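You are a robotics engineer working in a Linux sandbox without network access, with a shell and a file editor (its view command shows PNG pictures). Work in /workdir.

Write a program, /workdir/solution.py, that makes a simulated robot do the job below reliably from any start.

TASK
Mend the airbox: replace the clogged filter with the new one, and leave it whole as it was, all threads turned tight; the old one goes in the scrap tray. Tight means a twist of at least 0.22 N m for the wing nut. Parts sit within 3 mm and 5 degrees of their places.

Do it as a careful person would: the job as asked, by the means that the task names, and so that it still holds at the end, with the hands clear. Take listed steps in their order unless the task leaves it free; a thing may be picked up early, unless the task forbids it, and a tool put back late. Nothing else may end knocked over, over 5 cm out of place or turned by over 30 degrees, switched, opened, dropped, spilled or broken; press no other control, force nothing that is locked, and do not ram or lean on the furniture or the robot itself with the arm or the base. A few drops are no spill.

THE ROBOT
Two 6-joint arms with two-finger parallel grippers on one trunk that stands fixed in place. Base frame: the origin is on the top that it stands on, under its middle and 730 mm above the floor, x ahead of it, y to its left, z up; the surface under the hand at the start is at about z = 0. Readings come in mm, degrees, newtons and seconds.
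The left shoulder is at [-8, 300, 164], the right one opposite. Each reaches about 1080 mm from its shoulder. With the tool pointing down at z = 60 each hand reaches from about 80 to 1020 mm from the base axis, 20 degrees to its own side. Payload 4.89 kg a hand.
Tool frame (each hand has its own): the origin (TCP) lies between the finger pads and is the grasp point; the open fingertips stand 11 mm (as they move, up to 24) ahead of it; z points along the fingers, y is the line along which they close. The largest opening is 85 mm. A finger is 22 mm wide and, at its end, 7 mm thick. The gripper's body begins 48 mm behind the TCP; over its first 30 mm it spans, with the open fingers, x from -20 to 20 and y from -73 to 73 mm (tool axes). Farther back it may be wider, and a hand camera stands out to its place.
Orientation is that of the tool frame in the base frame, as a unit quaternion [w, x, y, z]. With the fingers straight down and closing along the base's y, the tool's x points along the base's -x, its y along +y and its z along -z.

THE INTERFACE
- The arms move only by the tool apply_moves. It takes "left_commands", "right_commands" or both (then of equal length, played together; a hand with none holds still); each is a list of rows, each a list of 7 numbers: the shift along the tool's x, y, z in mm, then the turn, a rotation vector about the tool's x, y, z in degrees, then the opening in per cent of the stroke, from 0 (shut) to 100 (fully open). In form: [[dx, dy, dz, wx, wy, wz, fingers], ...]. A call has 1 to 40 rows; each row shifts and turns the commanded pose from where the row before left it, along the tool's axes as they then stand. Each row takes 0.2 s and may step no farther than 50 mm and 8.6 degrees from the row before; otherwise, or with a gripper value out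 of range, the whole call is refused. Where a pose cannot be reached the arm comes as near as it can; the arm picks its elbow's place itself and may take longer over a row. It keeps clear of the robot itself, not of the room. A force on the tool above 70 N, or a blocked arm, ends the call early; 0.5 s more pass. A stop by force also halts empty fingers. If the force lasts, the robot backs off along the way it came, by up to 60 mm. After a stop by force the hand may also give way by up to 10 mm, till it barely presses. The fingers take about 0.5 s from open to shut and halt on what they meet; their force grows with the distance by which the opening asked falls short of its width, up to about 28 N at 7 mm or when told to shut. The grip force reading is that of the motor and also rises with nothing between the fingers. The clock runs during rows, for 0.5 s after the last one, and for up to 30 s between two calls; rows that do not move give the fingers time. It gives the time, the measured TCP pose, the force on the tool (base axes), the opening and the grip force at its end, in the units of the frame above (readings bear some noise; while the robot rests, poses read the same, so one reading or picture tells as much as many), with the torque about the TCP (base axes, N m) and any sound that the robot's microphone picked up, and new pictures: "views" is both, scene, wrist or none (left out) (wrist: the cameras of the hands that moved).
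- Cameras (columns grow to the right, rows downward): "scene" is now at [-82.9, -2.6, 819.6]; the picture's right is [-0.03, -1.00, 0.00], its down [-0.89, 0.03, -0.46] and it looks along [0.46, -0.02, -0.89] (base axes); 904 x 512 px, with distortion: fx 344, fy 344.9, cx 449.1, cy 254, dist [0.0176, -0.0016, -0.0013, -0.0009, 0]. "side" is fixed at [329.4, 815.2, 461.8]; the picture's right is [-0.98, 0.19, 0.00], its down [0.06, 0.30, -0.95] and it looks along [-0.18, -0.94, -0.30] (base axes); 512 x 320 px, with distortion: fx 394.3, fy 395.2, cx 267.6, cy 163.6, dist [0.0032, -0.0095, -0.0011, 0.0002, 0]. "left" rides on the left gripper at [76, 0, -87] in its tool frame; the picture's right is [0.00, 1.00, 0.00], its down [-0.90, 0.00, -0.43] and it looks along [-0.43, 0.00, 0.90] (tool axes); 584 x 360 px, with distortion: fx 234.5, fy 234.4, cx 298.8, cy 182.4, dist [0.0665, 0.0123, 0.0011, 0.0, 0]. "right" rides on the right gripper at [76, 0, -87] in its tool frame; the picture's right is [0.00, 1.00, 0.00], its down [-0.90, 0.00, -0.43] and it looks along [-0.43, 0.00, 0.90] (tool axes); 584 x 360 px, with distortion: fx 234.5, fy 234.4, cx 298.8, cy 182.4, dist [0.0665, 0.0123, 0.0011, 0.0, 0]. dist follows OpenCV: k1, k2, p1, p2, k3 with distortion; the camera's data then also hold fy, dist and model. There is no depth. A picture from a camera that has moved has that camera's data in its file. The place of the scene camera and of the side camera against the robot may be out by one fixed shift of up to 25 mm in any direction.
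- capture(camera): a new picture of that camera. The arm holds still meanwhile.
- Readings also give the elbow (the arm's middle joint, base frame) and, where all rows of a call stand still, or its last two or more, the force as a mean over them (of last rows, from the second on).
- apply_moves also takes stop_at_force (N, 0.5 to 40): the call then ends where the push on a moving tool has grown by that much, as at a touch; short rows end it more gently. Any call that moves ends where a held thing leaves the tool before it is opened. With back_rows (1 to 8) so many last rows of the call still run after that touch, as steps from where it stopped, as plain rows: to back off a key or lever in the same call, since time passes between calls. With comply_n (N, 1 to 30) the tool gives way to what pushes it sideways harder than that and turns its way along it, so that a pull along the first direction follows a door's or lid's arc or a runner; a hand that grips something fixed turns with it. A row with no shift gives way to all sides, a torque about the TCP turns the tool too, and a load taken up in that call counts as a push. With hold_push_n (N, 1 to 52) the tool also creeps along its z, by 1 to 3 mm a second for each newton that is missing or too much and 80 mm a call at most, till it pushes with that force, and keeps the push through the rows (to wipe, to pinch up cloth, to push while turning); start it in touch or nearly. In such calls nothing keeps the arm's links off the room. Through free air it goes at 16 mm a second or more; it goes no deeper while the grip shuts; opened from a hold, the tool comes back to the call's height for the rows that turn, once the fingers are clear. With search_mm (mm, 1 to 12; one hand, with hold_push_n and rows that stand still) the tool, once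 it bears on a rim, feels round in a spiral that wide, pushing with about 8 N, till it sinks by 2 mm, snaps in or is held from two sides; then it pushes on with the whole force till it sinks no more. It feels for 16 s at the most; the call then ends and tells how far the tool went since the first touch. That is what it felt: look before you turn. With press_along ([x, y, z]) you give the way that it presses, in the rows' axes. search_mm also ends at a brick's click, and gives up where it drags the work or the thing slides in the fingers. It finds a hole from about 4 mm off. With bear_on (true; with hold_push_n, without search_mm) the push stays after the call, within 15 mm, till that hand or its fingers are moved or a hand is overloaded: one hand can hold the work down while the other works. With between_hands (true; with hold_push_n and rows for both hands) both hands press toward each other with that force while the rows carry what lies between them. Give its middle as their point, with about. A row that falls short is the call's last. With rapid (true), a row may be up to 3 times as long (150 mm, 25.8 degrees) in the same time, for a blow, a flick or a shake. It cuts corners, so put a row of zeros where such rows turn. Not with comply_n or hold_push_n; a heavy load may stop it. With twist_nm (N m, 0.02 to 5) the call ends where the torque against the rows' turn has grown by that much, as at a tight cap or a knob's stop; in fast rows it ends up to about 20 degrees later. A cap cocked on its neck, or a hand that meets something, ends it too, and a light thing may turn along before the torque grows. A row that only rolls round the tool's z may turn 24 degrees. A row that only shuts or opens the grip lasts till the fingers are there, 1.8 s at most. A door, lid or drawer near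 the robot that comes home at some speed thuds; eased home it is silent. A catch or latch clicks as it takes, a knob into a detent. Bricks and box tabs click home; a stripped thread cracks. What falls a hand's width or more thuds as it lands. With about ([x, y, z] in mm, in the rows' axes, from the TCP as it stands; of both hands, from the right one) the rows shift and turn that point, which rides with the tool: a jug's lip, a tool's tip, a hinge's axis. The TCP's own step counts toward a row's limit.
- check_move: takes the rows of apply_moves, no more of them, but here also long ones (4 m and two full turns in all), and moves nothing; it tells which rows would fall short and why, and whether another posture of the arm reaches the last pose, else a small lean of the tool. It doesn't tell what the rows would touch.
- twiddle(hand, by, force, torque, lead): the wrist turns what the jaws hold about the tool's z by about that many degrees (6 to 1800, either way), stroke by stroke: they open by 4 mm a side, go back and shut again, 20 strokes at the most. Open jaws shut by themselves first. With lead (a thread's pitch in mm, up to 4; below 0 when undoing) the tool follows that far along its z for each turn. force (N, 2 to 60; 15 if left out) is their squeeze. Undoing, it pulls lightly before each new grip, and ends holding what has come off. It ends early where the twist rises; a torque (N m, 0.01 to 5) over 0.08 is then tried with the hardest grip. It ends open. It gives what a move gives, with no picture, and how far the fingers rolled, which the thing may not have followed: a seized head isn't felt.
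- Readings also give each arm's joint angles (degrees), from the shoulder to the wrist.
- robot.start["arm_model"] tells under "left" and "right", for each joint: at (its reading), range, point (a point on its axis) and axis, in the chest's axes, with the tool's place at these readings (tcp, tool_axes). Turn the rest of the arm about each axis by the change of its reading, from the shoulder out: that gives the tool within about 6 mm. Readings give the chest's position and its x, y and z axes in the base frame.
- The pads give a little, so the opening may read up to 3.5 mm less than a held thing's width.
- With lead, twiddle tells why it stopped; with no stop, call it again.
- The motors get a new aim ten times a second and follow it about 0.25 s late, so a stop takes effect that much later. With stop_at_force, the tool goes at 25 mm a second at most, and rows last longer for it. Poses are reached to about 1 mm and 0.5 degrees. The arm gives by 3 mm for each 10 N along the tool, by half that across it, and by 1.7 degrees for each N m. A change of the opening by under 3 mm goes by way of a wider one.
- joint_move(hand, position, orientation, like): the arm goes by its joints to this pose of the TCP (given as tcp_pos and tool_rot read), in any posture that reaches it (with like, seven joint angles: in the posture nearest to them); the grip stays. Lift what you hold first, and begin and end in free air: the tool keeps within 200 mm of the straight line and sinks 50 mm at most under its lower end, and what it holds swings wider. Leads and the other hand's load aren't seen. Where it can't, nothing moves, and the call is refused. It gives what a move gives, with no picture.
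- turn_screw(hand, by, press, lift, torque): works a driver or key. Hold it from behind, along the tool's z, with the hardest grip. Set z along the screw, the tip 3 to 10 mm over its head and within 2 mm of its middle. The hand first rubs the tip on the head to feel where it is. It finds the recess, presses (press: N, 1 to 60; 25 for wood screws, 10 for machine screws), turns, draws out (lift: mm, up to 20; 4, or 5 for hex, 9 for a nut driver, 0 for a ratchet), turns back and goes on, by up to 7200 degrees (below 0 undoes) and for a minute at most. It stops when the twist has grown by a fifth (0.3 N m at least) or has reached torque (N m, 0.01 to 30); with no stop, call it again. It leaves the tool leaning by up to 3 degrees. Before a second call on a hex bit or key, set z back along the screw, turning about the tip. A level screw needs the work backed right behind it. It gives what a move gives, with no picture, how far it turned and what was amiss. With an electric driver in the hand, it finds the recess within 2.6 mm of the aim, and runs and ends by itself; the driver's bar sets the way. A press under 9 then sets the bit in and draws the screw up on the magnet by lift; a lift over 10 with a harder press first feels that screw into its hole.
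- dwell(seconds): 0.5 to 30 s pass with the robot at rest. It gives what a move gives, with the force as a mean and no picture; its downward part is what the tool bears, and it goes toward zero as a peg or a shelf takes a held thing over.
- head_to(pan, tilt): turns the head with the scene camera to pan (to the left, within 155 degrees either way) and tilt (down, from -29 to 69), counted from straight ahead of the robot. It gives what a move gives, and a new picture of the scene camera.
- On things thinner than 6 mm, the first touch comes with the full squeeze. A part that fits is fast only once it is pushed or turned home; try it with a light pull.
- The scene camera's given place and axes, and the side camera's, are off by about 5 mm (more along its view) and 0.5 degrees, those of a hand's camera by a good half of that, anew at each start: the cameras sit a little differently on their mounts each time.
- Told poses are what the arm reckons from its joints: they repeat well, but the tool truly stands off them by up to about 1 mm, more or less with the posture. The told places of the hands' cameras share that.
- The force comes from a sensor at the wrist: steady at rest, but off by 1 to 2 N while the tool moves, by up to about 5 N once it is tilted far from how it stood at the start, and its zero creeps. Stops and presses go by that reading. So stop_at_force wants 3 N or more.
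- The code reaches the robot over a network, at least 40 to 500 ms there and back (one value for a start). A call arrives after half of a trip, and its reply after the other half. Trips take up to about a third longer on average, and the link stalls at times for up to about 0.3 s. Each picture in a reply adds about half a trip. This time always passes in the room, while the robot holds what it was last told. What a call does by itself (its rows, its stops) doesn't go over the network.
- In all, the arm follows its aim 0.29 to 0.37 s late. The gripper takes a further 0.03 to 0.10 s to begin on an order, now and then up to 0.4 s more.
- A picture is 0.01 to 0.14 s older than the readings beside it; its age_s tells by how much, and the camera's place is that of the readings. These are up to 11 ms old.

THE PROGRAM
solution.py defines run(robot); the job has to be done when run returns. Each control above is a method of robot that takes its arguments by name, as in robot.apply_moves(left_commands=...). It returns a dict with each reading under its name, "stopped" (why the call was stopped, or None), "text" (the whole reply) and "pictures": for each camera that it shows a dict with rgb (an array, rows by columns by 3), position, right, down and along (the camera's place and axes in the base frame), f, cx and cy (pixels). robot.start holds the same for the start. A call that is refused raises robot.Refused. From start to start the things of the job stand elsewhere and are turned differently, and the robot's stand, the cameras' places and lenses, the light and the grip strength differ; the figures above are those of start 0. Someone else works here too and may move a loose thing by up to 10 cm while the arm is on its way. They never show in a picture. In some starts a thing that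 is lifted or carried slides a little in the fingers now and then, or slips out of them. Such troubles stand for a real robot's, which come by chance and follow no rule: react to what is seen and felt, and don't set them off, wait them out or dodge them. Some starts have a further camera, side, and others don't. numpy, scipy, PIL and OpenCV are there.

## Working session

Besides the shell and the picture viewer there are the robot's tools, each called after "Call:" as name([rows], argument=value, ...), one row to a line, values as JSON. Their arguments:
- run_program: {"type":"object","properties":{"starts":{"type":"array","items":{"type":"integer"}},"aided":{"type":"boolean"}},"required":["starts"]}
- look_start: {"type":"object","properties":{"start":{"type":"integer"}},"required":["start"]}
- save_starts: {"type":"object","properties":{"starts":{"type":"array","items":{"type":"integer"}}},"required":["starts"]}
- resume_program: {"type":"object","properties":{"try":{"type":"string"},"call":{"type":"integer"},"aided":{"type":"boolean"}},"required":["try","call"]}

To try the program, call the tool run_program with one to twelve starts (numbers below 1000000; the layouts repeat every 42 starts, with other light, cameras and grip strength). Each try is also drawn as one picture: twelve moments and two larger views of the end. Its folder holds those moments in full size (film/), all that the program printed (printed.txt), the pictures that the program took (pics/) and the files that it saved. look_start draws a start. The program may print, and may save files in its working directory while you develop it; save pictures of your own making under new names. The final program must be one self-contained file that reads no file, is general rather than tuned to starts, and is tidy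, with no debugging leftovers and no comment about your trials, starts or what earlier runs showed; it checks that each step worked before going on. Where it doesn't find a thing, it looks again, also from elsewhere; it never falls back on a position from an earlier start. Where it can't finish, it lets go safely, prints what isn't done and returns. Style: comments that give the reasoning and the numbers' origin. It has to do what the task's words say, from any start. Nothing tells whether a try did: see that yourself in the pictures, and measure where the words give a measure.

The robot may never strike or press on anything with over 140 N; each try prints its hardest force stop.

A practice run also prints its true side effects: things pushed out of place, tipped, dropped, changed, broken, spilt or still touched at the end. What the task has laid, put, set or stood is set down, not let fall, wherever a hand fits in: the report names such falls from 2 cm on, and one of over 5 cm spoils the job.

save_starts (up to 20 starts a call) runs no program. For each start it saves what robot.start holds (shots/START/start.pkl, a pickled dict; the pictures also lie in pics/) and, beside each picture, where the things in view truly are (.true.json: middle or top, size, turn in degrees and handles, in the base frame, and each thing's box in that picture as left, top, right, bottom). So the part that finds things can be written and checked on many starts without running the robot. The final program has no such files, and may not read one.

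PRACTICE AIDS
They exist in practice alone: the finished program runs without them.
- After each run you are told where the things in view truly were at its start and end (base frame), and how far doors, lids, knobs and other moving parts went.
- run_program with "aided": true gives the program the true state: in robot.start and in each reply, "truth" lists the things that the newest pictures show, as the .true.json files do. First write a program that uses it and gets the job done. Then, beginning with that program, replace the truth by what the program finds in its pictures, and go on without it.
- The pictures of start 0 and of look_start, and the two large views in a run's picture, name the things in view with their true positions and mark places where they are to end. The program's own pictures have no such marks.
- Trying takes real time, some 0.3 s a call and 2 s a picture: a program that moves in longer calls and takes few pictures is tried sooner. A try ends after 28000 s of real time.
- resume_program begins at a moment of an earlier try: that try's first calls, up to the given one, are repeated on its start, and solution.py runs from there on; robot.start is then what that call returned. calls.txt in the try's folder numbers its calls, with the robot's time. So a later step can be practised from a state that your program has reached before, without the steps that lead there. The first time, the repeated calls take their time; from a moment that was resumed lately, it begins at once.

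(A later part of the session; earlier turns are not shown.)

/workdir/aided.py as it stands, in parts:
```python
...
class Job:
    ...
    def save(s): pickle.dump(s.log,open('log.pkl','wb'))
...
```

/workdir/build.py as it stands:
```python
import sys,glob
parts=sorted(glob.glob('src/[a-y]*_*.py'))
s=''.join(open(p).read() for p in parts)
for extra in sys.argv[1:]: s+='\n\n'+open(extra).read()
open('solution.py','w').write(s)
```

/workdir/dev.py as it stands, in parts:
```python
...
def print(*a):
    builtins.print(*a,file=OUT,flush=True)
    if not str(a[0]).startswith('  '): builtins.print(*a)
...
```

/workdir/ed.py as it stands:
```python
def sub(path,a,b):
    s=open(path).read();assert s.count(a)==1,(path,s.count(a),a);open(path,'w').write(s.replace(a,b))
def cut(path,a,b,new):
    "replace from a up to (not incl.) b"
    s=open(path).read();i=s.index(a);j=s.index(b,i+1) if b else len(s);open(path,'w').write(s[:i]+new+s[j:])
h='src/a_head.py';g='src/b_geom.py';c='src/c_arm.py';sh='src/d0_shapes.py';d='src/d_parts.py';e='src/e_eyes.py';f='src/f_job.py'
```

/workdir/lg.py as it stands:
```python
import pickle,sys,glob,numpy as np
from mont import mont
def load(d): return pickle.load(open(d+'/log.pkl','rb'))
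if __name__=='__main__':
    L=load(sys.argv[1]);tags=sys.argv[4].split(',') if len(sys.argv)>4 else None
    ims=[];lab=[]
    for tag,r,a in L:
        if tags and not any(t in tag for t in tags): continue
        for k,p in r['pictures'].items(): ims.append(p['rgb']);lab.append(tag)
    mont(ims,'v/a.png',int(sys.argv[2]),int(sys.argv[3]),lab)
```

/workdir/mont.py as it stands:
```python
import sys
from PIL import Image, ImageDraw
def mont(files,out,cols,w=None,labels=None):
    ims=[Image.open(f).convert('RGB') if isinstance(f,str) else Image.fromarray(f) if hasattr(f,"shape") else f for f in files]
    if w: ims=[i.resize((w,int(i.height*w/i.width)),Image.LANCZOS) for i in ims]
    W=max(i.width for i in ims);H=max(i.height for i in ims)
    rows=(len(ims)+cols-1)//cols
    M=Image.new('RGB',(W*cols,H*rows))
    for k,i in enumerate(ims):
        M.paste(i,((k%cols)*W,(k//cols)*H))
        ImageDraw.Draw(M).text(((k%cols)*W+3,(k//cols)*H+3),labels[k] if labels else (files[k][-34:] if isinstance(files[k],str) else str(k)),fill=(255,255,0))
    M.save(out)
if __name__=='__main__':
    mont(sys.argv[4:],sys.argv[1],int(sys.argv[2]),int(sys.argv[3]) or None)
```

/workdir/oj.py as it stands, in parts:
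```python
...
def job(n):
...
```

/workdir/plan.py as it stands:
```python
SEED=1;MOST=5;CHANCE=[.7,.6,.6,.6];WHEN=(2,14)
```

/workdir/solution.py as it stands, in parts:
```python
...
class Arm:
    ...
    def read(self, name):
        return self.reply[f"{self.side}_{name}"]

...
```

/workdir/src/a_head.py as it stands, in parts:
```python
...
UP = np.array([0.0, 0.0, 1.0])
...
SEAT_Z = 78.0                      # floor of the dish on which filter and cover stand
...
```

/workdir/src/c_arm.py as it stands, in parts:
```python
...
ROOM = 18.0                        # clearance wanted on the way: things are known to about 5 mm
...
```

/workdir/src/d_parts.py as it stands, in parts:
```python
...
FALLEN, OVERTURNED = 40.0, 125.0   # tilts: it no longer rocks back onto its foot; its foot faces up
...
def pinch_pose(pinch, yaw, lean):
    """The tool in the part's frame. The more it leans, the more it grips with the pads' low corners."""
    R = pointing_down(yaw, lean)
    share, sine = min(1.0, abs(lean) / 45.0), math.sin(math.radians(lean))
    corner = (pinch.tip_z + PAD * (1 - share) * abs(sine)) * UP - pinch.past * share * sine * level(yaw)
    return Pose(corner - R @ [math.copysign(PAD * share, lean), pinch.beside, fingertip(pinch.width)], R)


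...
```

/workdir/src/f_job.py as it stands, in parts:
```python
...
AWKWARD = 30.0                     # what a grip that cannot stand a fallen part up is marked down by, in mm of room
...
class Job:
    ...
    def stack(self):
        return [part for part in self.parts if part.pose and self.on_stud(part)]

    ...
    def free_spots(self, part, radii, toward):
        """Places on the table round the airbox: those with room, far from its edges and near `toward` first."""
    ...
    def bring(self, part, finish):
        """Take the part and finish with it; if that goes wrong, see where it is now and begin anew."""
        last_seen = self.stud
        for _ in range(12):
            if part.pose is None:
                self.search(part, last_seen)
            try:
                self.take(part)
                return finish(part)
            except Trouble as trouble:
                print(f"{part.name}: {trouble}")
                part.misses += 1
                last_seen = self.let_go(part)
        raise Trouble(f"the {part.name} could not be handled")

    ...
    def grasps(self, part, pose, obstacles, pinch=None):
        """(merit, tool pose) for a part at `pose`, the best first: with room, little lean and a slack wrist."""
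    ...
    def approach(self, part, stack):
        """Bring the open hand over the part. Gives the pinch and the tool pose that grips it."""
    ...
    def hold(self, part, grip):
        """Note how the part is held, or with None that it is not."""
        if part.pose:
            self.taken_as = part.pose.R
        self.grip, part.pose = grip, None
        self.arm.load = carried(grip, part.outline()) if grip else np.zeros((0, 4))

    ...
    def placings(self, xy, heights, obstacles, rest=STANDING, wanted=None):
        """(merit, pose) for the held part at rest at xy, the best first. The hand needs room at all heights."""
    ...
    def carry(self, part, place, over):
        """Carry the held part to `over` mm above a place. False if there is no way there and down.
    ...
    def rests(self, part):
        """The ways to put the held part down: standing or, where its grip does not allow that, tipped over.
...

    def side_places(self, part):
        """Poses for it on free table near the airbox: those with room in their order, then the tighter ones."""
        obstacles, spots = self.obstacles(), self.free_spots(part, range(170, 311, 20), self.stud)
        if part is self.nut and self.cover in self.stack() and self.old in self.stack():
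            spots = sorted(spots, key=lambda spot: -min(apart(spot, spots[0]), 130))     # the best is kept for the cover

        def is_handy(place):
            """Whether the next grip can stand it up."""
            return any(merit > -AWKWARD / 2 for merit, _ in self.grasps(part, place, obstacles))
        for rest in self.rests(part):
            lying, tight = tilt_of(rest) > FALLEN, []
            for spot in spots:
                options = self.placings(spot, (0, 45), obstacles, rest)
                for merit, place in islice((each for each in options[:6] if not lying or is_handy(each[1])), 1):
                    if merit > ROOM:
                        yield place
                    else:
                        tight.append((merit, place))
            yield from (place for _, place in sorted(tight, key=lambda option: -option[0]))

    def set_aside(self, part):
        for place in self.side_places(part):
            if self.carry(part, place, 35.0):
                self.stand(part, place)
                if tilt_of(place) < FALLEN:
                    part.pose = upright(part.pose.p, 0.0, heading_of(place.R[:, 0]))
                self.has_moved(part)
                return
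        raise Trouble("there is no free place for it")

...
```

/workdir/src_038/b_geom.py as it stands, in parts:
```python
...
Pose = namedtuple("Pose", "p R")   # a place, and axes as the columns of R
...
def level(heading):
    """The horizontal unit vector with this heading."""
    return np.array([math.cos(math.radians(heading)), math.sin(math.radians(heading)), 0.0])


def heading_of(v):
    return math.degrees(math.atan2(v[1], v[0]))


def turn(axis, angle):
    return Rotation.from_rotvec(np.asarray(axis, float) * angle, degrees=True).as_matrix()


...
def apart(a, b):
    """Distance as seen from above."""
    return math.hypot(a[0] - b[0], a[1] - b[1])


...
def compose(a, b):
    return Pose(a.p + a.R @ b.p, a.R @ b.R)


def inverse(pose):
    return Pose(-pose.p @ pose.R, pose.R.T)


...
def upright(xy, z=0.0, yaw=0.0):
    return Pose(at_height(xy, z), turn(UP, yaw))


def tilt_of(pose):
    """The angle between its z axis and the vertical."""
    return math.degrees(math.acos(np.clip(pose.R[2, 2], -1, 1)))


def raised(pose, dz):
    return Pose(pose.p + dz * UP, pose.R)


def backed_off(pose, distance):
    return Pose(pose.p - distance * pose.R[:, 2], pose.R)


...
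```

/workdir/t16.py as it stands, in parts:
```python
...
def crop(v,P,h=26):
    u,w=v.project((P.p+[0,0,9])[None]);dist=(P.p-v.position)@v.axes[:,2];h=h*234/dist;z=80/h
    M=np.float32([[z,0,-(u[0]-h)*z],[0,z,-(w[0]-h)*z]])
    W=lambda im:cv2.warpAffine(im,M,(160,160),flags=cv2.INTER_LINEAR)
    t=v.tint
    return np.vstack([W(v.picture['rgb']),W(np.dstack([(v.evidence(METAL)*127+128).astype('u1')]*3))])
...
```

```bash
cd /workdir
python3 - <<'EOF'
from ed import *
cut(f,"    def side_places(self, part):","    def set_aside(",'''    def side_places(self, part):
        """Poses for it on free table, near the airbox if that can be: those with room first, then tighter ones."""
        obstacles = self.obstacles()
        near, far = (self.free_spots(part, radii, self.stud) for radii in (range(170, 311, 20), range(330, 451, 20)))
        if part is self.nut and self.cover in self.stack() and self.old in self.stack():
            near = sorted(near, key=lambda spot: -min(apart(spot, near[0]), 130))     # the best is kept for the cover

        def is_handy(place):
            """Whether the next grip can stand it up."""
            return any(merit > -AWKWARD / 2 for merit, _ in self.grasps(part, place, obstacles))
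        for rest, spots in product(self.rests(part), (near, far)):
            lying, tight = tilt_of(rest) > FALLEN, []
            for spot in spots:
                options = self.placings(spot, (0, 45), obstacles, rest)
                for merit, place in islice((each for each in options[:6] if not lying or is_handy(each[1])), 1):
                    if merit > ROOM:
                        yield place
                    else:
                        tight.append((merit, place))
            yield from (place for _, place in sorted(tight, key=lambda option: -option[0]))

''')
sub(f,"        for _ in range(12):\n            if part.pose is None:","        for _ in range(20):\n            if part.pose is None:")
EOF
cat > t52.py <<'EOF'
from oj import *
import sys
for n in [int(a) for a in sys.argv[1:]] or range(42):
    j=job(n);t0=time.time()
    part=j.nut
    j.old.pose=upright(j.tray.p,4);j.new.pose=upright(j.stud,SEAT_Z)
    g=inverse(pinch_pose(part.fallen_pinch,270,-90))
    part.pose=Pose(np.array([160,60,8.]) if j.lay=='A' else j.stud+[0,150,8] if j.lay=='C' else j.stud+[120,-100,8],turn(UP,-144)@turn(level(0),112))
    j.arm.aim=raised(compose(part.pose,inverse(g)),40)
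    j.hold(part,g);j.arm.w=38;j.arm.opening=0
    k=0
    for pl in j.side_places(part):
        k+=1
        if j.carry(part,pl,35.): break
    top=max(p.p[2] for p in j.arm.trail) if j.arm.trail else None
    j.hold(part,None);part.pose=upright(pl.p,0,heading_of(pl.R[:,0]));j.arm.aim=backed_off(j.arm.aim,20)
    try: j.approach(part,[]);ok=True
    except Trouble: ok=False
    print(n,j.lay,k,pl.p[:2],f'tilt {tilt_of(pl):.0f} top {top:.0f} regrip {ok} {time.time()-t0:.1f}s',flush=True)
EOF
OMP_NUM_THREADS=1 python3 t52.py
```

```text
0 A 1 [255.  112.6] tilt 25 top 65 regrip True 0.6s
1 A 1 [319.8 124.1] tilt 25 top 65 regrip True 0.3s
2 A 1 [241.2  33.6] tilt 25 top 65 regrip True 0.8s
3 B 1 [115.8 -59.7] tilt 25 top 155 regrip True 0.3s
4 A 1 [288.4 170.4] tilt 25 top 95 regrip True 0.8s
5 A 1 [299.4 -67.1] tilt 25 top 65 regrip True 0.2s
6 A 1 [245.   95.2] tilt 25 top 95 regrip True 1.9s
7 A 1 [217.   43.8] tilt 25 top 65 regrip True 1.1s
8 A 1 [163.5  67.4] tilt 25 top 65 regrip True 0.1s
9 A 1 [287.  171.9] tilt 25 top 65 regrip True 0.8s
10 A 1 [235.   77.9] tilt 25 top 65 regrip True 1.7s
11 A 1 [287.  171.9] tilt 25 top 125 regrip True 0.7s
12 A 1 [255.  112.6] tilt 25 top 65 regrip True 1.5s
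13 A 1 [288.4 170.4] tilt 25 top 95 regrip True 0.9s
14 A 1 [254.1  49. ] tilt 25 top 65 regrip True 0.3s
15 A 1 [288.4 170.4] tilt 25 top 95 regrip True 0.8s
16 A 1 [291.7 -38.4] tilt 25 top 65 regrip True 0.2s
17 C 1 [373.4 168. ] tilt 25 top 65 regrip True 0.1s
18 A 1 [280.5 306. ] tilt 25 top 215 regrip True 2.9s
19 A 1 [288.4 170.4] tilt 25 top 95 regrip True 0.3s
20 A 1 [289.  168.5] tilt 25 top 95 regrip True 0.5s
21 A 1 [358.4 291.7] tilt 25 top 305 regrip True 3.4s
22 A 1 [245.   95.2] tilt 25 top 95 regrip True 2.0s
23 B 1 [115.8 -59.7] tilt 25 top 155 regrip True 0.2s
24 A 1 [279.2 -11.6] tilt 25 top 65 regrip True 0.1s
25 A 1 [245.   95.2] tilt 25 top 95 regrip True 1.7s
26 A 1 [254.1  49. ] tilt 25 top 65 regrip True 0.2s
27 A 1 [280.5 306. ] tilt 25 top 125 regrip True 2.2s
28 B 1 [115.8 -59.7] tilt 25 top 155 regrip True 0.3s
29 A 1 [255.  112.6] tilt 25 top 65 regrip True 2.1s
30 A 1 [275.  147.2] tilt 25 top 65 regrip True 1.1s
31 A 1 [288.4 170.4] tilt 25 top 95 regrip True 0.7s
32 A 1 [262.2  12.7] tilt 25 top 65 regrip True 0.2s
33 A 1 [245.   95.2] tilt 25 top 95 regrip True 2.3s
34 A 1 [245.   95.2] tilt 25 top 95 regrip True 1.8s
35 A 1 [287.  171.9] tilt 25 top 125 regrip True 0.8s
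36 A 1 [291.7 -38.4] tilt 25 top 65 regrip True 0.2s
37 C 1 [373.4 168. ] tilt 25 top 65 regrip True 0.1s
38 A 1 [338.4 257. ] tilt 25 top 275 regrip True 3.5s
39 B 1 [115.8 -59.7] tilt 25 top 155 regrip True 0.3s
40 A 1 [262.2  12.7] tilt 25 top 65 regrip True 0.2s
41 A 1 [348.4 274.4] tilt 25 top 275 regrip True 3.2s
```

```bash
cd /workdir && echo 'SEED=2;MOST=5;CHANCE=[.8,.6,.6,.6];WHEN=(2,8)' > plan.py; python3 build.py dev.py dev_slip.py plan.py && python3 -c "import ast;ast.parse(open('solution.py').read())"
```

```text
(no output)
```

Call:
run_program(starts=[21,18,41,27,10,3,17,16,81,102,6,38], aided=true)

```text
start 21: the program ran to its end; ended at 1721 s after 780 calls; force stops 0; side effects: none; picture: runs/047_start21/film.png
truly, at the start (base frame, mm): new filter middle [83.0, -275.0, 33.0], turned -83.0 degrees; airbox cover middle [130.0, -100.0, 121.0], turned -90.0 degrees; wing nut middle [130.0, -100.0, 174.0], turned -90.0 degrees; scrap tray top [140.0, 230.0, 4.0], turned -90.0 degrees; leaflet middle [358.0, -2.0, 133.0], turned -85.0 degrees
truly, at the end (base frame, mm): new filter middle [130.0, -99.0, 111.0], turned -83.0 degrees; airbox cover middle [130.0, -100.0, 121.0], turned -145.0 degrees; wing nut middle [130.0, -100.0, 173.0], turned -97.0 degrees; clogged filter middle [142.0, 229.0, 37.0], turned 118.0 degrees; scrap tray top [140.0, 230.0, 4.0], turned -90.0 degrees; leaflet middle [361.0, -1.0, 133.0], turned -84.0 degrees; scrap tray middle [140.0, 230.0, 15.0], turned -90.0 degrees
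FORCED wing nut [222.5 -21.6 101.3]/y-83/t0
wing nut: it slipped out of the fingers
FORCED wing nut [ 93.7 107.4  19.1]/y90/t0
wing nut: it slipped out of the fingers
FORCED cover [130.4 -99.7 156.4]/y90/t0
cover: it slipped out of the fingers
FORCED cover [ 250.5 -137.4  221.2]/y64/t1
cover: it slipped out of the fingers
FORCED cover [ 237.7 -103.1  232.6]/y90/t179
cover: it slipped out of the fingers
cover: it is no longer there
cover: it slipped out of the fingers
wing nut: it slipped out of the fingers
wing nut: the fingers shut to 9.1 mm instead of 38.0
wing nut: the fingers shut to 0.0 mm instead of 38.0
wing nut: it needs a better grip
wing nut: the fingers shut to 0.0 mm instead of 38.0
wing nut: the fingers shut to 0.0 mm instead of 38.0
wing nut: the fingers shut to 0.0 mm instead of 38.0
wing nut: it needs a better grip
wing nut: the fingers shut to 13.1 mm instead of 38.0
wing nut: it needs a better grip
wing nut: it needs a better grip
The airbox is mended.

start 18: the program ran to its end; ended at 923 s after 489 calls; force stops 0; side effects: none; picture: runs/047_start18/film.png
truly, at the start (base frame, mm): new filter middle [237.0, -342.0, 33.0], turned 132.0 degrees; airbox cover middle [130.0, -100.0, 121.0], turned -90.0 degrees; wing nut middle [130.0, -100.0, 174.0], turned -90.0 degrees; scrap tray top [140.0, 230.0, 4.0], turned -90.0 degrees; leaflet middle [340.0, 12.0, 133.0], turned -92.0 degrees
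truly, at the end (base frame, mm): new filter middle [130.0, -101.0, 111.0], turned 132.0 degrees; airbox cover middle [130.0, -100.0, 121.0], turned -90.0 degrees; wing nut middle [130.0, -100.0, 173.0], turned 49.0 degrees; clogged filter middle [141.0, 233.0, 37.0], turned 115.0 degrees; scrap tray top [140.0, 230.0, 4.0], turned -90.0 degrees; leaflet middle [343.0, 12.0, 133.0], turned -92.0 degrees; scrap tray middle [140.0, 230.0, 15.0], turned -90.0 degrees
FORCED wing nut [194.2   5.7 100.6]/y-123/t0
wing nut: it slipped out of the fingers
FORCED wing nut [189.3  65.8  39.7]/y15/t0
wing nut: it slipped out of the fingers
FORCED wing nut [143.6  59.   43.4]/y-127/t112
wing nut: it slipped out of the fingers
FORCED clogged filter [129.8 -88.5 188.9]/y98/t2
clogged filter: it slipped out of the fingers
FORCED clogged filter [130.8 -99.3 156.2]/y90/t0
clogged filter: it slipped out of the fingers
The airbox is mended.

start 41: the program ran to its end; ended at 461 s after 214 calls; force stops 0; side effects: none; picture: runs/047_start41/film.png
truly, at the start (base frame, mm): new filter middle [14.0, -159.0, 33.0], turned 5.0 degrees; airbox cover middle [130.0, -100.0, 121.0], turned -90.0 degrees; wing nut middle [130.0, -100.0, 174.0], turned -90.0 degrees; scrap tray top [140.0, 230.0, 4.0], turned -90.0 degrees; leaflet middle [356.0, -27.0, 133.0], turned -89.0 degrees
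truly, at the end (base frame, mm): new filter middle [14.0, -159.0, 33.0], turned 5.0 degrees; airbox cover middle [188.0, 59.0, 43.0], turned -60.0 degrees; wing nut middle [91.0, 107.0, 10.0], turned 89.0 degrees; clogged filter middle [129.0, -100.0, 111.0], turned -100.0 degrees; scrap tray top [140.0, 230.0, 4.0], turned -90.0 degrees; leaflet middle [356.0, -27.0, 133.0], turned -89.0 degrees
FORCED clogged filter [129.7 -99.6 156.5]/y90/t0
clogged filter: it slipped out of the fingers
Stopped: it is nowhere to be seen. Not done: put the clogged filter in the tray; fit the new filter; fit the cover; screw the wing nut on tight

start 27: the program ran to its end; ended at 1195 s after 650 calls; force stops 0; side effects: filter old was dropped, not set down; picture: runs/047_start27/film.png
truly, at the start (base frame, mm): new filter middle [132.0, -289.0, 33.0], turned 101.0 degrees; airbox cover middle [130.0, -100.0, 121.0], turned -90.0 degrees; wing nut middle [130.0, -100.0, 174.0], turned -90.0 degrees; scrap tray top [140.0, 230.0, 4.0], turned -90.0 degrees; leaflet middle [375.0, 20.0, 133.0], turned -100.0 degrees
truly, at the end (base frame, mm): new filter middle [132.0, -289.0, 33.0], turned 101.0 degrees; airbox cover middle [367.0, -298.0, 43.0], turned -60.0 degrees; wing nut middle [274.0, 293.0, 10.0], turned 150.0 degrees; clogged filter middle [94.0, 9.0, 30.0], turned 173.0 degrees; scrap tray top [140.0, 230.0, 4.0], turned -90.0 degrees; leaflet middle [376.0, 20.0, 133.0], turned -100.0 degrees; scrap tray middle [140.0, 230.0, 15.0], turned -90.0 degrees
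FORCED wing nut [224.9  10.7  40.6]/y-90/t0
wing nut: it slipped out of the fingers
FORCED wing nut [231.8   9.6  40. ]/y108/t1
wing nut: it slipped out of the fingers
FORCED wing nut [236.1  73.5  45.1]/y-177/t112
wing nut: it slipped out of the fingers
FORCED cover [147.7   5.6 190.3]/y90/t0
cover: it slipped out of the fingers
FORCED clogged filter [152.   27.8 189.9]/y90/t0
clogged filter: it slipped out of the fingers
clogged filter: the left arm cannot reach [97. 29. 37.]
clogged filter: there is no way to it
clogged filter: there is no way to it
clogged filter: there is no way to it
clogged filter: there is no way to it
clogged filter: there is no way to it
clogged filter: there is no way to it
clogged filter: there is no way to it
clogged filter: there is no way to it
clogged filter: there is no way to it
clogged filter: there is no way to it
clogged filter: there is no way to it
clogged filter: there is no way to it
clogged filter: there is no way to it
clogged filter: there is no way to it
clogged filter: there is no way to it
clogged filter: there is no way to it
clogged filter: there is no way to it
clogged filter: there is no way to it
Stopped: the clogged filter could not be handled. Not done: put the clogged filter in the tray; fit the new filter; fit the cover; screw the wing nut on tight

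start 10: the program ran to its end; ended at 1117 s after 610 calls; force stops 0; side effects: none; picture: runs/047_start10/film.png
truly, at the start (base frame, mm): new filter middle [159.0, -280.0, 33.0], turned 37.0 degrees; airbox cover middle [130.0, -100.0, 121.0], turned -90.0 degrees; wing nut middle [130.0, -100.0, 174.0], turned -90.0 degrees; scrap tray top [140.0, 230.0, 4.0], turned -90.0 degrees; leaflet middle [388.0, 7.0, 133.0], turned -87.0 degrees
truly, at the end (base frame, mm): new filter middle [130.0, -100.0, 111.0], turned 37.0 degrees; airbox cover middle [130.0, -100.0, 121.0], turned -90.0 degrees; wing nut middle [130.0, -100.0, 173.0], turned -93.0 degrees; clogged filter middle [143.0, 227.0, 37.0], turned 33.0 degrees; scrap tray top [140.0, 230.0, 4.0], turned -90.0 degrees; leaflet middle [388.0, 7.0, 133.0], turned -87.0 degrees; scrap tray middle [140.0, 230.0, 15.0], turned -90.0 degrees
FORCED wing nut [235.9 -30.8  70.4]/y-88/t0
wing nut: it slipped out of the fingers
FORCED wing nut [ 306.2 -247.4   35.2]/y90/t0
wing nut: it slipped out of the fingers
FORCED wing nut [274.8  -1.2 131. ]/y9/t93
wing nut: it slipped out of the fingers
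FORCED wing nut [238.6  74.9  26.9]/y-156/t112
wing nut: it slipped out of the fingers
wing nut: the fingers shut to 9.6 mm instead of 38.0
FORCED clogged filter [130.1 -99.1 137.1]/y90/t0
clogged filter: it slipped out of the fingers
clogged filter: it is no longer there
wing nut: the fingers shut to 0.0 mm instead of 38.0
wing nut: the fingers shut to 10.6 mm instead of 38.0
wing nut: it needs a better grip
wing nut: it needs a better grip
The airbox is mended.

start 3: the program ran to its end; ended at 969 s after 523 calls; force stops 0; side effects: none; picture: runs/047_start3/film.png
truly, at the start (base frame, mm): new filter middle [275.0, 251.0, 33.0], turned 131.0 degrees; airbox cover middle [170.0, 100.0, 121.0], turned 90.0 degrees; wing nut middle [170.0, 100.0, 174.0], turned 90.0 degrees; scrap tray top [160.0, -230.0, 4.0], turned 90.0 degrees
truly, at the end (base frame, mm): new filter middle [170.0, 100.0, 111.0], turned 131.0 degrees; airbox cover middle [169.0, 99.0, 121.0], turned 113.0 degrees; wing nut middle [170.0, 100.0, 173.0], turned 33.0 degrees; clogged filter middle [159.0, -228.0, 37.0], turned -63.0 degrees; scrap tray top [160.0, -231.0, 4.0], turned 90.0 degrees; leaflet middle [-180.0, 146.0, 133.0], turned 93.0 degrees; scrap tray middle [160.0, -231.0, 15.0], turned 90.0 degrees
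FORCED cover [147.2 -30.1 189.1]/y90/t0
cover: it slipped out of the fingers
FORCED cover [103.7 -93.3  84.9]/y84/t121
cover: it slipped out of the fingers
FORCED cover [  56.7 -108.5   78.6]/y105/t90
cover: it slipped out of the fingers
FORCED cover [211.3 -78.6  62.2]/y-75/t90
cover: it slipped out of the fingers
cover: it is no longer there
FORCED cover [115.  -78.8  42.3]/y-128/t23
cover: it slipped out of the fingers
The airbox is mended.

start 17: the program ran to its end; ended at 945 s after 478 calls; force stops 0; side effects: none; picture: runs/047_start17/film.png
truly, at the start (base frame, mm): new filter middle [381.0, 193.0, 33.0], turned 7.0 degrees; airbox cover middle [370.0, 0.0, 121.0], turned 90.0 degrees; wing nut middle [370.0, 0.0, 174.0], turned 90.0 degrees; scrap tray top [360.0, -330.0, 4.0], turned 90.0 degrees; scrap tray middle [360.0, -330.0, 15.0], turned 90.0 degrees; leaflet middle [171.0, 83.0, 133.0], turned 87.0 degrees
truly, at the end (base frame, mm): new filter middle [369.0, 0.0, 111.0], turned 6.0 degrees; airbox cover middle [370.0, 0.0, 121.0], turned 90.0 degrees; wing nut middle [370.0, 0.0, 173.0], turned 15.0 degrees; clogged filter middle [360.0, -325.0, 37.0], turned -120.0 degrees; scrap tray top [360.0, -330.0, 4.0], turned 90.0 degrees; leaflet middle [171.0, 83.0, 133.0], turned 87.0 degrees; scrap tray middle [360.0, -330.0, 15.0], turned 90.0 degrees
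FORCED wing nut [370.5 310.2  35.8]/y30/t0
wing nut: it slipped out of the fingers
FORCED wing nut [370.3 310.    4.5]/y30/t0
wing nut: it slipped out of the fingers
FORCED wing nut [370.4 310.4   4. ]/y30/t0
wing nut: it slipped out of the fingers
FORCED wing nut [369.7 310.2  35.1]/y30/t0
wing nut: it slipped out of the fingers
FORCED wing nut [365.7 321.1  44.6]/y-148/t112
wing nut: it slipped out of the fingers
The airbox is mended.

start 16: the program ran to its end; ended at 1063 s after 530 calls; force stops 0; side effects: none; picture: runs/047_start16/film.png
truly, at the start (base frame, mm): new filter middle [80.0, -276.0, 33.0], turned 92.0 degrees; airbox cover middle [130.0, -100.0, 121.0], turned -90.0 degrees; wing nut middle [130.0, -100.0, 174.0], turned -90.0 degrees; scrap tray top [140.0, 230.0, 4.0], turned -90.0 degrees; leaflet middle [475.0, -191.0, 133.0], turned -98.0 degrees
truly, at the end (base frame, mm): airbox cover middle [130.0, -99.0, 121.0], turned -60.0 degrees; wing nut middle [130.0, -100.0, 173.0], turned 83.0 degrees; scrap tray top [140.0, 230.0, 4.0], turned -90.0 degrees; leaflet middle [475.0, -191.0, 133.0], turned -98.0 degrees; scrap tray middle [140.0, 230.0, 15.0], turned -90.0 degrees
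FORCED cover [285.3 -50.5  43.7]/y112/t0
cover: it slipped out of the fingers
FORCED wing nut [ 289.4 -200.7   45. ]/y110/t0
wing nut: it slipped out of the fingers
wing nut: it slipped out of the fingers
wing nut: it needs a better grip
FORCED wing nut [ 293.7 -128.2   57.8]/y-142/t97
wing nut: the fingers shut to 10.5 mm instead of 38.0
wing nut: it needs a better grip
FORCED wing nut [ 270.6 -131.2   54.6]/y140/t114
wing nut: it needs a better grip
FORCED wing nut [ 276.5 -120.4   56.4]/y145/t114
wing nut: it needs a better grip
The airbox is mended.

start 81: the program ran to its end; ended at 964 s after 510 calls; force stops 0; side effects: none; picture: runs/047_start81/film.png
truly, at the start (base frame, mm): new filter middle [242.0, 292.0, 33.0], turned -179.0 degrees; airbox cover middle [170.0, 100.0, 121.0], turned 90.0 degrees; wing nut middle [170.0, 100.0, 174.0], turned 90.0 degrees; scrap tray top [160.0, -230.0, 4.0], turned 90.0 degrees
truly, at the end (base frame, mm): new filter middle [170.0, 101.0, 111.0], turned -176.0 degrees; airbox cover middle [170.0, 100.0, 121.0], turned 89.0 degrees; wing nut middle [170.0, 100.0, 173.0], turned 35.0 degrees; clogged filter middle [162.0, -208.0, 37.0], turned -36.0 degrees; scrap tray top [160.0, -230.0, 4.0], turned 90.0 degrees; leaflet middle [-176.0, 98.0, 133.0], turned 84.0 degrees; scrap tray middle [160.0, -230.0, 15.0], turned 90.0 degrees
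wing nut: it slipped out of the fingers
FORCED wing nut [306.8 -15.9  37.1]/y32/t0
wing nut: it slipped out of the fingers
FORCED wing nut [275.  -81.9  14.3]/y90/t0
wing nut: it slipped out of the fingers
wing nut: it is no longer there
FORCED wing nut [275.4 -81.4   8.1]/y90/t0
wing nut: it slipped out of the fingers
FORCED wing nut [274.5 -81.7  18. ]/y90/t0
wing nut: it slipped out of the fingers
FORCED wing nut [268.4 -80.5  39.1]/y-90/t108
wing nut: it slipped out of the fingers
The airbox is mended.

start 102: the program ran to its end; ended at 957 s after 514 calls; force stops 0; side effects: none; picture: runs/047_start102/film.png
truly, at the start (base frame, mm): new filter middle [237.0, -342.0, 33.0], turned 132.0 degrees; airbox cover middle [130.0, -100.0, 121.0], turned -90.0 degrees; wing nut middle [130.0, -100.0, 174.0], turned -90.0 degrees; scrap tray top [140.0, 230.0, 4.0], turned -90.0 degrees; leaflet middle [340.0, 12.0, 133.0], turned -92.0 degrees
truly, at the end (base frame, mm): new filter middle [130.0, -101.0, 111.0], turned 132.0 degrees; airbox cover middle [130.0, -100.0, 121.0], turned -90.0 degrees; wing nut middle [130.0, -100.0, 173.0], turned 75.0 degrees; clogged filter middle [144.0, 227.0, 37.0], turned 119.0 degrees; scrap tray top [140.0, 231.0, 4.0], turned -90.0 degrees; leaflet middle [339.0, 9.0, 133.0], turned -92.0 degrees; scrap tray middle [140.0, 231.0, 15.0], turned -90.0 degrees
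FORCED wing nut [217.  -18.  100.6]/y-91/t0
wing nut: it slipped out of the fingers
FORCED wing nut [97.1 87.1 40.3]/y30/t0
wing nut: it slipped out of the fingers
FORCED wing nut [ 93.  107.1  18.5]/y90/t0
wing nut: it slipped out of the fingers
FORCED wing nut [89.5 90.6 26.8]/y67/t112
wing nut: it slipped out of the fingers
FORCED wing nut [168.3 215.   69.7]/y-180/t96
wing nut: it slipped out of the fingers
wing nut: the fingers shut to 10.9 mm instead of 38.0
wing nut: it is no longer there
wing nut: it needs a better grip
The airbox is mended.

start 6: the program ran to its end; ended at 983 s after 446 calls; force stops 0; side effects: none; picture: runs/047_start6/film.png
truly, at the start (base frame, mm): new filter middle [194.0, -319.0, 33.0], turned 104.0 degrees; airbox cover middle [130.0, -100.0, 121.0], turned -90.0 degrees; wing nut middle [130.0, -100.0, 174.0], turned -90.0 degrees; scrap tray top [140.0, 230.0, 4.0], turned -90.0 degrees; leaflet middle [399.0, 25.0, 133.0], turned -92.0 degrees
truly, at the end (base frame, mm): airbox cover middle [130.0, -100.0, 121.0], turned -90.0 degrees; wing nut middle [130.0, -100.0, 173.0], turned 85.0 degrees; clogged filter middle [143.0, 228.0, 37.0], turned 119.0 degrees; scrap tray top [140.0, 230.0, 4.0], turned -90.0 degrees; leaflet middle [399.0, 25.0, 133.0], turned -92.0 degrees; scrap tray middle [140.0, 230.0, 15.0], turned -90.0 degrees
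FORCED wing nut [233.8 -39.3 100.4]/y-82/t0
wing nut: it slipped out of the fingers
FORCED wing nut [233.4 -39.3 100.2]/y98/t0
wing nut: it slipped out of the fingers
FORCED wing nut [257.5 124.2  27.5]/y-22/t112
wing nut: it slipped out of the fingers
FORCED wing nut [270.  113.7  43.5]/y120/t112
wing nut: it slipped out of the fingers
FORCED wing nut [250.4 125.2  25. ]/y23/t98
wing nut: it slipped out of the fingers
The airbox is mended.

start 38: the program ran to its end; ended at 853 s after 438 calls; force stops 0; side effects: none; picture: runs/047_start38/film.png
truly, at the start (base frame, mm): new filter middle [47.0, -278.0, 33.0], turned -138.0 degrees; airbox cover middle [130.0, -100.0, 121.0], turned -90.0 degrees; wing nut middle [130.0, -100.0, 174.0], turned -90.0 degrees; scrap tray top [140.0, 230.0, 4.0], turned -90.0 degrees; leaflet middle [391.0, -26.0, 133.0], turned -79.0 degrees
truly, at the end (base frame, mm): new filter middle [131.0, -101.0, 111.0], turned -138.0 degrees; airbox cover middle [130.0, -100.0, 121.0], turned -90.0 degrees; wing nut middle [130.0, -100.0, 173.0], turned 82.0 degrees; clogged filter middle [138.0, 229.0, 37.0], turned 119.0 degrees; scrap tray top [140.0, 230.0, 4.0], turned -90.0 degrees; leaflet middle [391.0, -26.0, 133.0], turned -79.0 degrees; scrap tray middle [140.0, 230.0, 15.0], turned -90.0 degrees
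FORCED wing nut [ 243.  -141.4  117.8]/y-83/t0
wing nut: it slipped out of the fingers
FORCED cover [129.3 -99.9 137.2]/y90/t0
cover: it slipped out of the fingers
FORCED cover [155.3  43.6 117.1]/y90/t0
cover: it slipped out of the fingers
FORCED cover [155.2  43.6   7.1]/y90/t0
cover: it slipped out of the fingers
FORCED cover [154.8  42.9  44.5]/y90/t0
cover: it slipped out of the fingers
The airbox is mended.
```

```bash
cd /workdir; grep -n "clogged" runs/047_start41/out.txt | cut -c1-200 | head -30; echo; grep -A28 "FORCED clogged" runs/047_start27/out.txt | cut -c1-200
```

```text
35:   283.2 #14 make_way clogged filter -> None @[188.4  58.5 151.8]/y120/t180 w59.6 r-10 F[-1.   0.3  0.1] T-0.02
36:   286.9 #14 approach clogged filter . -> (P56.0/36.0, [129.9 -99.5 135.5]/y105/t168) @[126.5 -88.3 189.6]/y105/t168 w80.8 r-8 F[ 0.  -0.1  1.4] T-0.01
37:   297.0 #14 close_on clogged filter P56.0/36.0 -> None @[129.7 -99.6 135.6]/y105/t168 w53.2 r-8 F[-0.7  0.2  3.2] T0.03
38:FORCED clogged filter [129.7 -99.6 156.5]/y90/t0
39:   303.3 #14 lift clogged filter -> RAISED @[129.5 -99.  213.6]/y105/t168 w67.2 r-8 F[-0.4 -1.1  0.5] T0.01
40:   303.3 #14 take clogged filter -> RAISED @[129.5 -99.  213.6]/y105/t168 w67.2 r-8 F[-0.4 -1.1  0.5] T0.01
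41:clogged filter: it slipped out of the fingers
42:   308.6 #14 let_go clogged filter -> [129.7 -99.6 213.9] @[126.6 -88.2 267.2]/y105/t168 w85.2 r-8 F[ 0.  -0.6  0.8] T-0.01
43:   321.6 #16 find_fallen clogged filter . . [ 130.  -100.1  194.4] [ 130.  -100.1   78. ]/y0/t0 -> (0.17, [-18.6 -17.   26.8]/y82/t84) 
44:   334.8 #18 find_fallen clogged filter . . [ 130.  -100.1  194.4] [ 130.  -100.1   78. ]/y0/t0 -> (0.21, [ 57.5 414.3  28. ]/y-44/t90) 
45:   334.8 #18 look_closely clogged filter [ 57.5 414.3  28. ]/y-44/t90 -> False @[146.8 170.  249.5]/y50/t180 w85.2 r-90 F[-0.2 -0.2  1.4] T0.0
46:   334.8 #18 find_fallen clogged filter . . [ 130.  -100.1  194.4] [ 130.  -100.1   78. ]/y0/t0 -> (0.22, [ 98.7 374.3  24.2]/y-60/t85) 
47:   334.8 #18 look_closely clogged filter [ 98.7 374.3  24.2]/y-60/t85 -> False @[146.8 170.  249.5]/y50/t180 w85.2 r-90 F[-0.2 -0.2  1.4] T0.0
48:   349.4 #20 find_fallen clogged filter . . [ 130.  -100.1  194.4] [ 130.  -100.1   78. ]/y0/t0 -> (-0.01, [118.9 -64.3 182.9]/y-58/t26) 
49:   362.5 #22 find_fallen clogged filter . . [ 130.  -100.1  194.4] [ 130.  -100.1   78. ]/y0/t0 -> (0.09, [ 139.1 -141.1  189.8]/y22/t19) 
50:   376.0 #24 find_fallen clogged filter . . [ 130.  -100.1  194.4] [ 130.  -100.1   78. ]/y0/t0 -> (0.18, [   9.7 -388.6   29.9]/y56/t92) 
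51:   389.5 #26 find_fallen clogged filter . . [ 130.  -100.1  194.4] [ 130.  -100.1   78. ]/y0/t0 -> (0.15, [ 291.3 -167.9   23.4]/y32/t82) 
52:   403.3 #28 find_fallen clogged filter . . [ 130.  -100.1  194.4] [ 130.  -100.1   78. ]/y0/t0 -> (0.30, [128.1 -99.3  77.1]/y4/t1) 
53:   417.1 #30 find_fallen clogged filter . . [ 130.  -100.1  194.4] [128.1 -99.3  77.1]/y4/t1 -> (0.40, [ 129.5 -100.4   76.4]/y-6/t0) 
54:   417.1 #30 look_closely clogged filter [128.1 -99.3  77.1]/y4/t1 -> False @[128.2 -99.1 197.7]/y22/t180 w85.2 r-90 F[-0.8  0.3  1. ] T0.0
55:   417.1 #30 find_fallen clogged filter . . [ 130.  -100.1  194.4] [ 130.  -100.1   78. ]/y0/t0 -> (0.30, [128.1 -99.3  77.1]/y4/t1) 
56:   429.4 #32 find_fallen clogged filter . . [ 130.  -100.1  194.4] [128.1 -99.3  77.1]/y4/t1 -> (0.44, [ 129.7 -100.7   76.5]/y-4/t0) 
57:   429.4 #32 look_closely clogged filter [128.1 -99.3  77.1]/y4/t1 -> False @[128.3 -99.  197.5]/y-158/t180 w85.2 r90 F[0.  0.2 0.9] T0.01
58:   442.8 #34 find_fallen clogged filter . . [ 130.  -100.1  194.4] [ 130.  -100.1   78. ]/y0/t0 -> (0.26, [ 87.8 382.7  28. ]/y-80/t90) 
59:   442.8 #34 look_closely clogged filter [ 87.8 382.7  28. ]/y-80/t90 -> False @[130.1 169.9 249.6]/y47/t180 w85.2 r-90 F[ 0.  -0.3  0.7] T-0.01
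60:   442.8 #34 find_fallen clogged filter . . [ 130.  -100.1  194.4] [ 130.  -100.1   78. ]/y0/t0 -> (0.26, [ 87.7 383.1  28. ]/y-79/t90) 
61:   442.8 #34 look_closely clogged filter [ 87.7 383.1  28. ]/y-79/t90 -> False @[130.1 169.9 249.6]/y47/t180 w85.2 r-90 F[ 0.  -0.3  0.7] T-0.01
62:   460.8 #36 find_fallen clogged filter . . [ 130.  -100.1  194.4] [ 130.  -100.1   78. ]/y0/t0 -> (0.05, [ 118.1 -436.7    0. ]/y-22/t0) 
63:   460.8 #36 search clogged filter [129.7 -99.6 213.9] -> RAISED @[ 363.3 -333.6  249.9]/y-149/t180 w85.2 r90 F[-0.7 -0.1  0.2] T0.01
64:Stopped: it is nowhere to be seen. Not done: put the clogged filter in the tray; fit the new filter; fit the cover; screw the wing nut on tight

FORCED clogged filter [152.   27.8 189.9]/y90/t0
   552.6 #39 carry clogged filter [141.8 229.6   4. ]/y-60/t0 44.00 -> RAISED @[151.3  30.9 247.6]/y105/t168 w66.8 r-20 F[-1.3 -0.1  0. ] T0.05
clogged filter: it slipped out of the fingers
   554.4 #39 let_go clogged filter -> [151.7  30.6 248.1] @[151.3  30.9 247.6]/y105/t168 w84.8 r-20 F[-1.  -0.2  0.2] T0.04
   566.6 #41 find_fallen clogged filter . . [ 129.9 -100.2  194.5] [ 129.9 -100.2   78. ]/y0/t0 -> (1.71, [ 94.9 -23.2  33.3]/y-179/t93) 
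   580.1 #43 find_fallen clogged filter . . [ 129.9 -100.2  194.5] [ 94.9 -23.2  33.3]/y-179/t93 -> (1.17, [ 94.6 -23.4  32.3]/y179/t92) 
   580.1 #43 look_closely clogged filter [ 94.9 -23.2  33.3]/y-179/t93 -> True @[ 94.4   9.8 159.1]/y-21/t180 w84.8 r-135 F[-1.3  0.2  0.4] T0.01
   580.1 #43 search clogged filter [151.7  30.6 248.1] -> None @[ 94.4   9.8 159.1]/y-21/t180 w84.8 r-135 F[-1.3  0.2  0.4] T0.01
   580.1 #43 make_way clogged filter -> None @[ 94.4   9.8 159.1]/y-21/t180 w84.8 r-135 F[-1.3  0.2  0.4] T0.01
   598.6 #43 approach clogged filter . -> (P56.0/36.0, [96.8 28.5 37.2]/y-86/t157) @[110.2  44.9  88.2]/y-86/t157 w80.0 r137 F[-1.2  0.6  1.3] T0.09
   598.6 #44 find_again clogged filter . False -> (0.77, [ 95.2 -23.5  32.3]/y-90/t92) 
   608.8 #44 take clogged filter -> RAISED @[97.9 31.  43.2]/y-86/t157 w80.0 r141 F[-0.5  1.2  0.7] T0.08
clogged filter: the left arm cannot reach [97. 29. 37.]
   613.9 #44 let_go clogged filter -> [ 94.6 -23.4  32.3] @[112.7  46.9  93.6]/y-86/t157 w84.8 r137 F[-0.9  0.7  0. ] T0.06
   627.8 #46 find_fallen clogged filter . . [ 129.9 -100.2  194.5] [ 129.9 -100.2   78. ]/y0/t0 -> (1.06, [94.2 43.2 28.7]/y1/t85) 
   640.9 #48 find_fallen clogged filter . . [ 129.9 -100.2  194.5] [94.2 43.2 28.7]/y1/t85 -> (1.18, [94.2 43.2 28.7]/y1/t85) 
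   640.9 #48 look_closely clogged filter [94.2 43.2 28.7]/y1/t85 -> True @[ 95.1  10.1 158. ]/y158/t180 w84.8 r45 F[-1.1  0.1  0.8] T0.0
   640.9 #48 search clogged filter [ 94.6 -23.4  32.3] -> None @[ 95.1  10.1 158. ]/y158/t180 w84.8 r45 F[-1.1  0.1  0.8] T0.0
   640.9 #48 make_way clogged filter -> None @[ 95.1  10.1 158. ]/y158/t180 w84.8 r45 F[-1.1  0.1  0.8] T0.0
   640.9 #48 approach clogged filter . -> RAISED @[ 95.1  10.1 158. ]/y158/t180 w84.8 r45 F[-1.1  0.1  0.8] T0.0
   640.9 #48 take clogged filter -> RAISED @[ 95.1  10.1 158. ]/y158/t180 w84.8 r45 F[-1.1  0.1  0.8] T0.0
clogged filter: there is no way to it
   649.1 #48 let_go clogged filter -> [94.2 43.2 28.7] @[ 94.9  10.3 213.5]/y158/t180 w84.8 r45 F[-1.7  0.7  0.1] T-0.02
   660.6 #50 find_fallen clogged filter . . [ 129.9 -100.2  194.5] [ 129.9 -100.2   78. ]/y0/t0 -> (1.02, [ 94.3 -23.1  32.7]/y-179/t95) 
   673.9 #52 find_fallen clogged filter . . [ 129.9 -100.2  194.5] [ 94.3 -23.1  32.7]/y-179/t95 -> (1.21, [93.8 42.6 27.8]/y0/t84) 
   673.9 #52 look_closely clogged filter [ 94.3 -23.1  32.7]/y-179/t95 -> True @[ 94.5   9.3 157.1]/y159/t180 w84.8 r45 F[-1.   0.6  0.2] T0.0
   673.9 #52 search clogged filter [94.2 43.2 28.7] -> None @[ 94.5   9.3 157.1]/y159/t180 w84.8 r45 F[-1.   0.6  0.2] T0.0
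   673.9 #52 make_way clogged filter -> None @[ 94.5   9.3 157.1]/y159/t180 w84.8 r45 F[-1.   0.6  0.2] T0.0
   673.9 #52 approach clogged filter . -> RAISED @[ 94.5   9.3 157.1]/y159/t180 w84.8 r45 F[-1.   0.6  0.2] T0.0
```

```bash
cd /workdir && python3 lg.py runs/047_start41 3 584 "search clogged" && python3 -c "
from PIL import Image
im=Image.open('v/a.png');print(im.size);im.crop((0,0,im.size[0],min(im.size[1],760))).save('v/a.png')"
```

```text
(1752, 2880)
```

View /workdir/v/a.png

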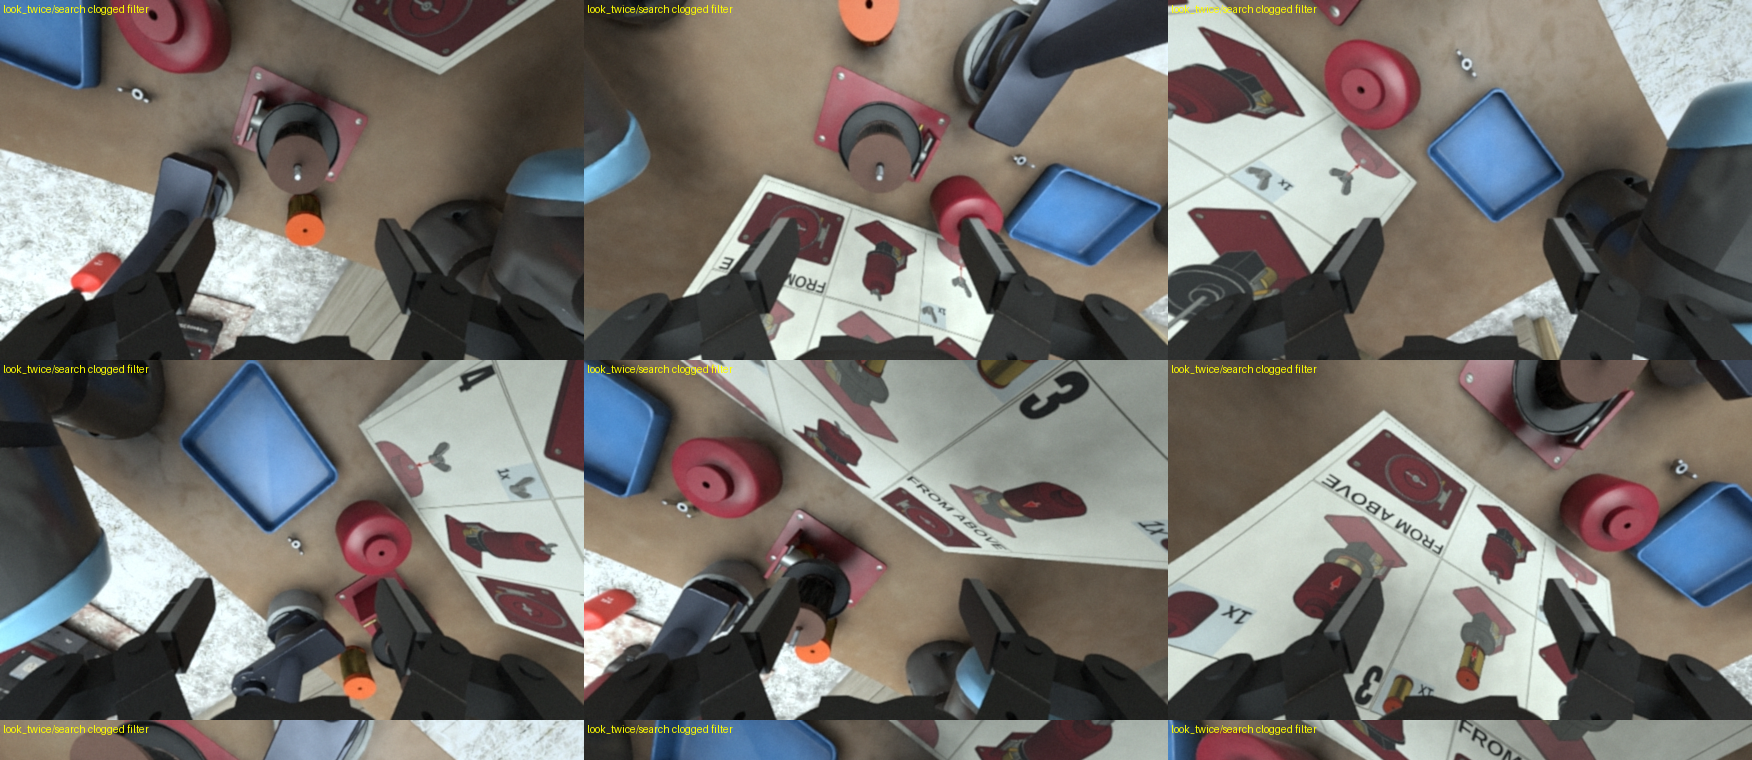

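```bash
cd /workdir && cat vt.py | head -50
```

```text
import glob,numpy as np,cv2,pickle,time,sys
src=''.join(open(p).read() for p in sorted(glob.glob('src/[a-e]*_*.py')))
exec(compile(src,'all','exec'))
from lg import load
from mont import mont
np.set_printoptions(precision=2,suppress=True,linewidth=200)
TN={'wing nut':'wing nut','cover':'airbox cover','clogged filter':'clogged filter','new filter':'new filter'}
def page_of(L):
    for e in L:
        t=truth_of(e,'leaflet')
        if t: P=upright(t['centre'],0,t['yaw']);s=SH['leaflet'];return [P.p+(s.middle+1.03*(s.edges-s.middle))@P.R.T]
    return []
def view_of(e,offset=None,other=None,page=[]):
    tag,r,a=e
    links=[MAST]+[base_balls(x['side'],posture(x['side'],Pose(x['p'],x['R']))) for x in (a,other) if x]
    return View(r['pictures'][a['side']],Pose(a['p'],a['R']),a['w'],np.zeros(3) if offset is None else offset,a.get('links',np.vstack(links)),a.get('page',page))
def survey_views(L):
    st={e[2]['side']:e[2] for e in L[:2]};V=[]
    for e in L:
        st[e[2]['side']]=e[2];V.append(view_of(e,None,[x for k,x in st.items() if k!=e[2]['side']][0]))
    return V
def truth_of(e,name):
    for t in e[1]['truth']:
        if t['name']==TN.get(name,name) and ('centre' in t or name=='scrap tray'): return t
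def tpose(t):
    if 'top' in t: return upright(t['top'],0,t['yaw'])
    return upright(t['centre'],t['centre'][2]-t['size'][2]/2,t['yaw'])
def draw(v,shape,pose,zoom=3,pad=1.3,col=(0,255,0),size=None):
    im=np.clip(255*(v.picture['rgb']/255.)**.7,0,255).astype('u1')
    mid=pose.p+pose.R@shape.middle;u0,v0=v.project(mid[None]);h=size or max(12,shape.size*.5*pad*1.3*234/max(((mid-v.position)@v.axes[:,2]),30));z=160/h*zoom/3
    M=np.float32([[z,0,-(u0[0]-h)*z],[0,z,-(v0[0]-h)*z]]);n=int(2*h*z)
    out=cv2.warpAffine(im,M,(n,n),flags=cv2.INTER_CUBIC)
    E,a,b,w=v.contour(shape,pose);u,t=v.project(pose.p+E@pose.R.T)
    for x,y,k in zip(u,t,w):
        if k>0: cv2.circle(out,(int(round((x-u0[0]+h)*z*4)),int(round((y-v0[0]+h)*z*4))),3,col,-1,cv2.LINE_AA,2)
    return out
SH={'cover':cover_shape(),'new filter':filter_shape(ORANGE,YELLOW),'clogged filter':filter_shape(BROWN,BLACK),'scrap tray':tray_shape(),'leaflet':leaflet_shape(),'wing nut':nut_shape()}
PARTS={p.name:p for p in new_parts()};EY=Eyes.__new__(Eyes)
```

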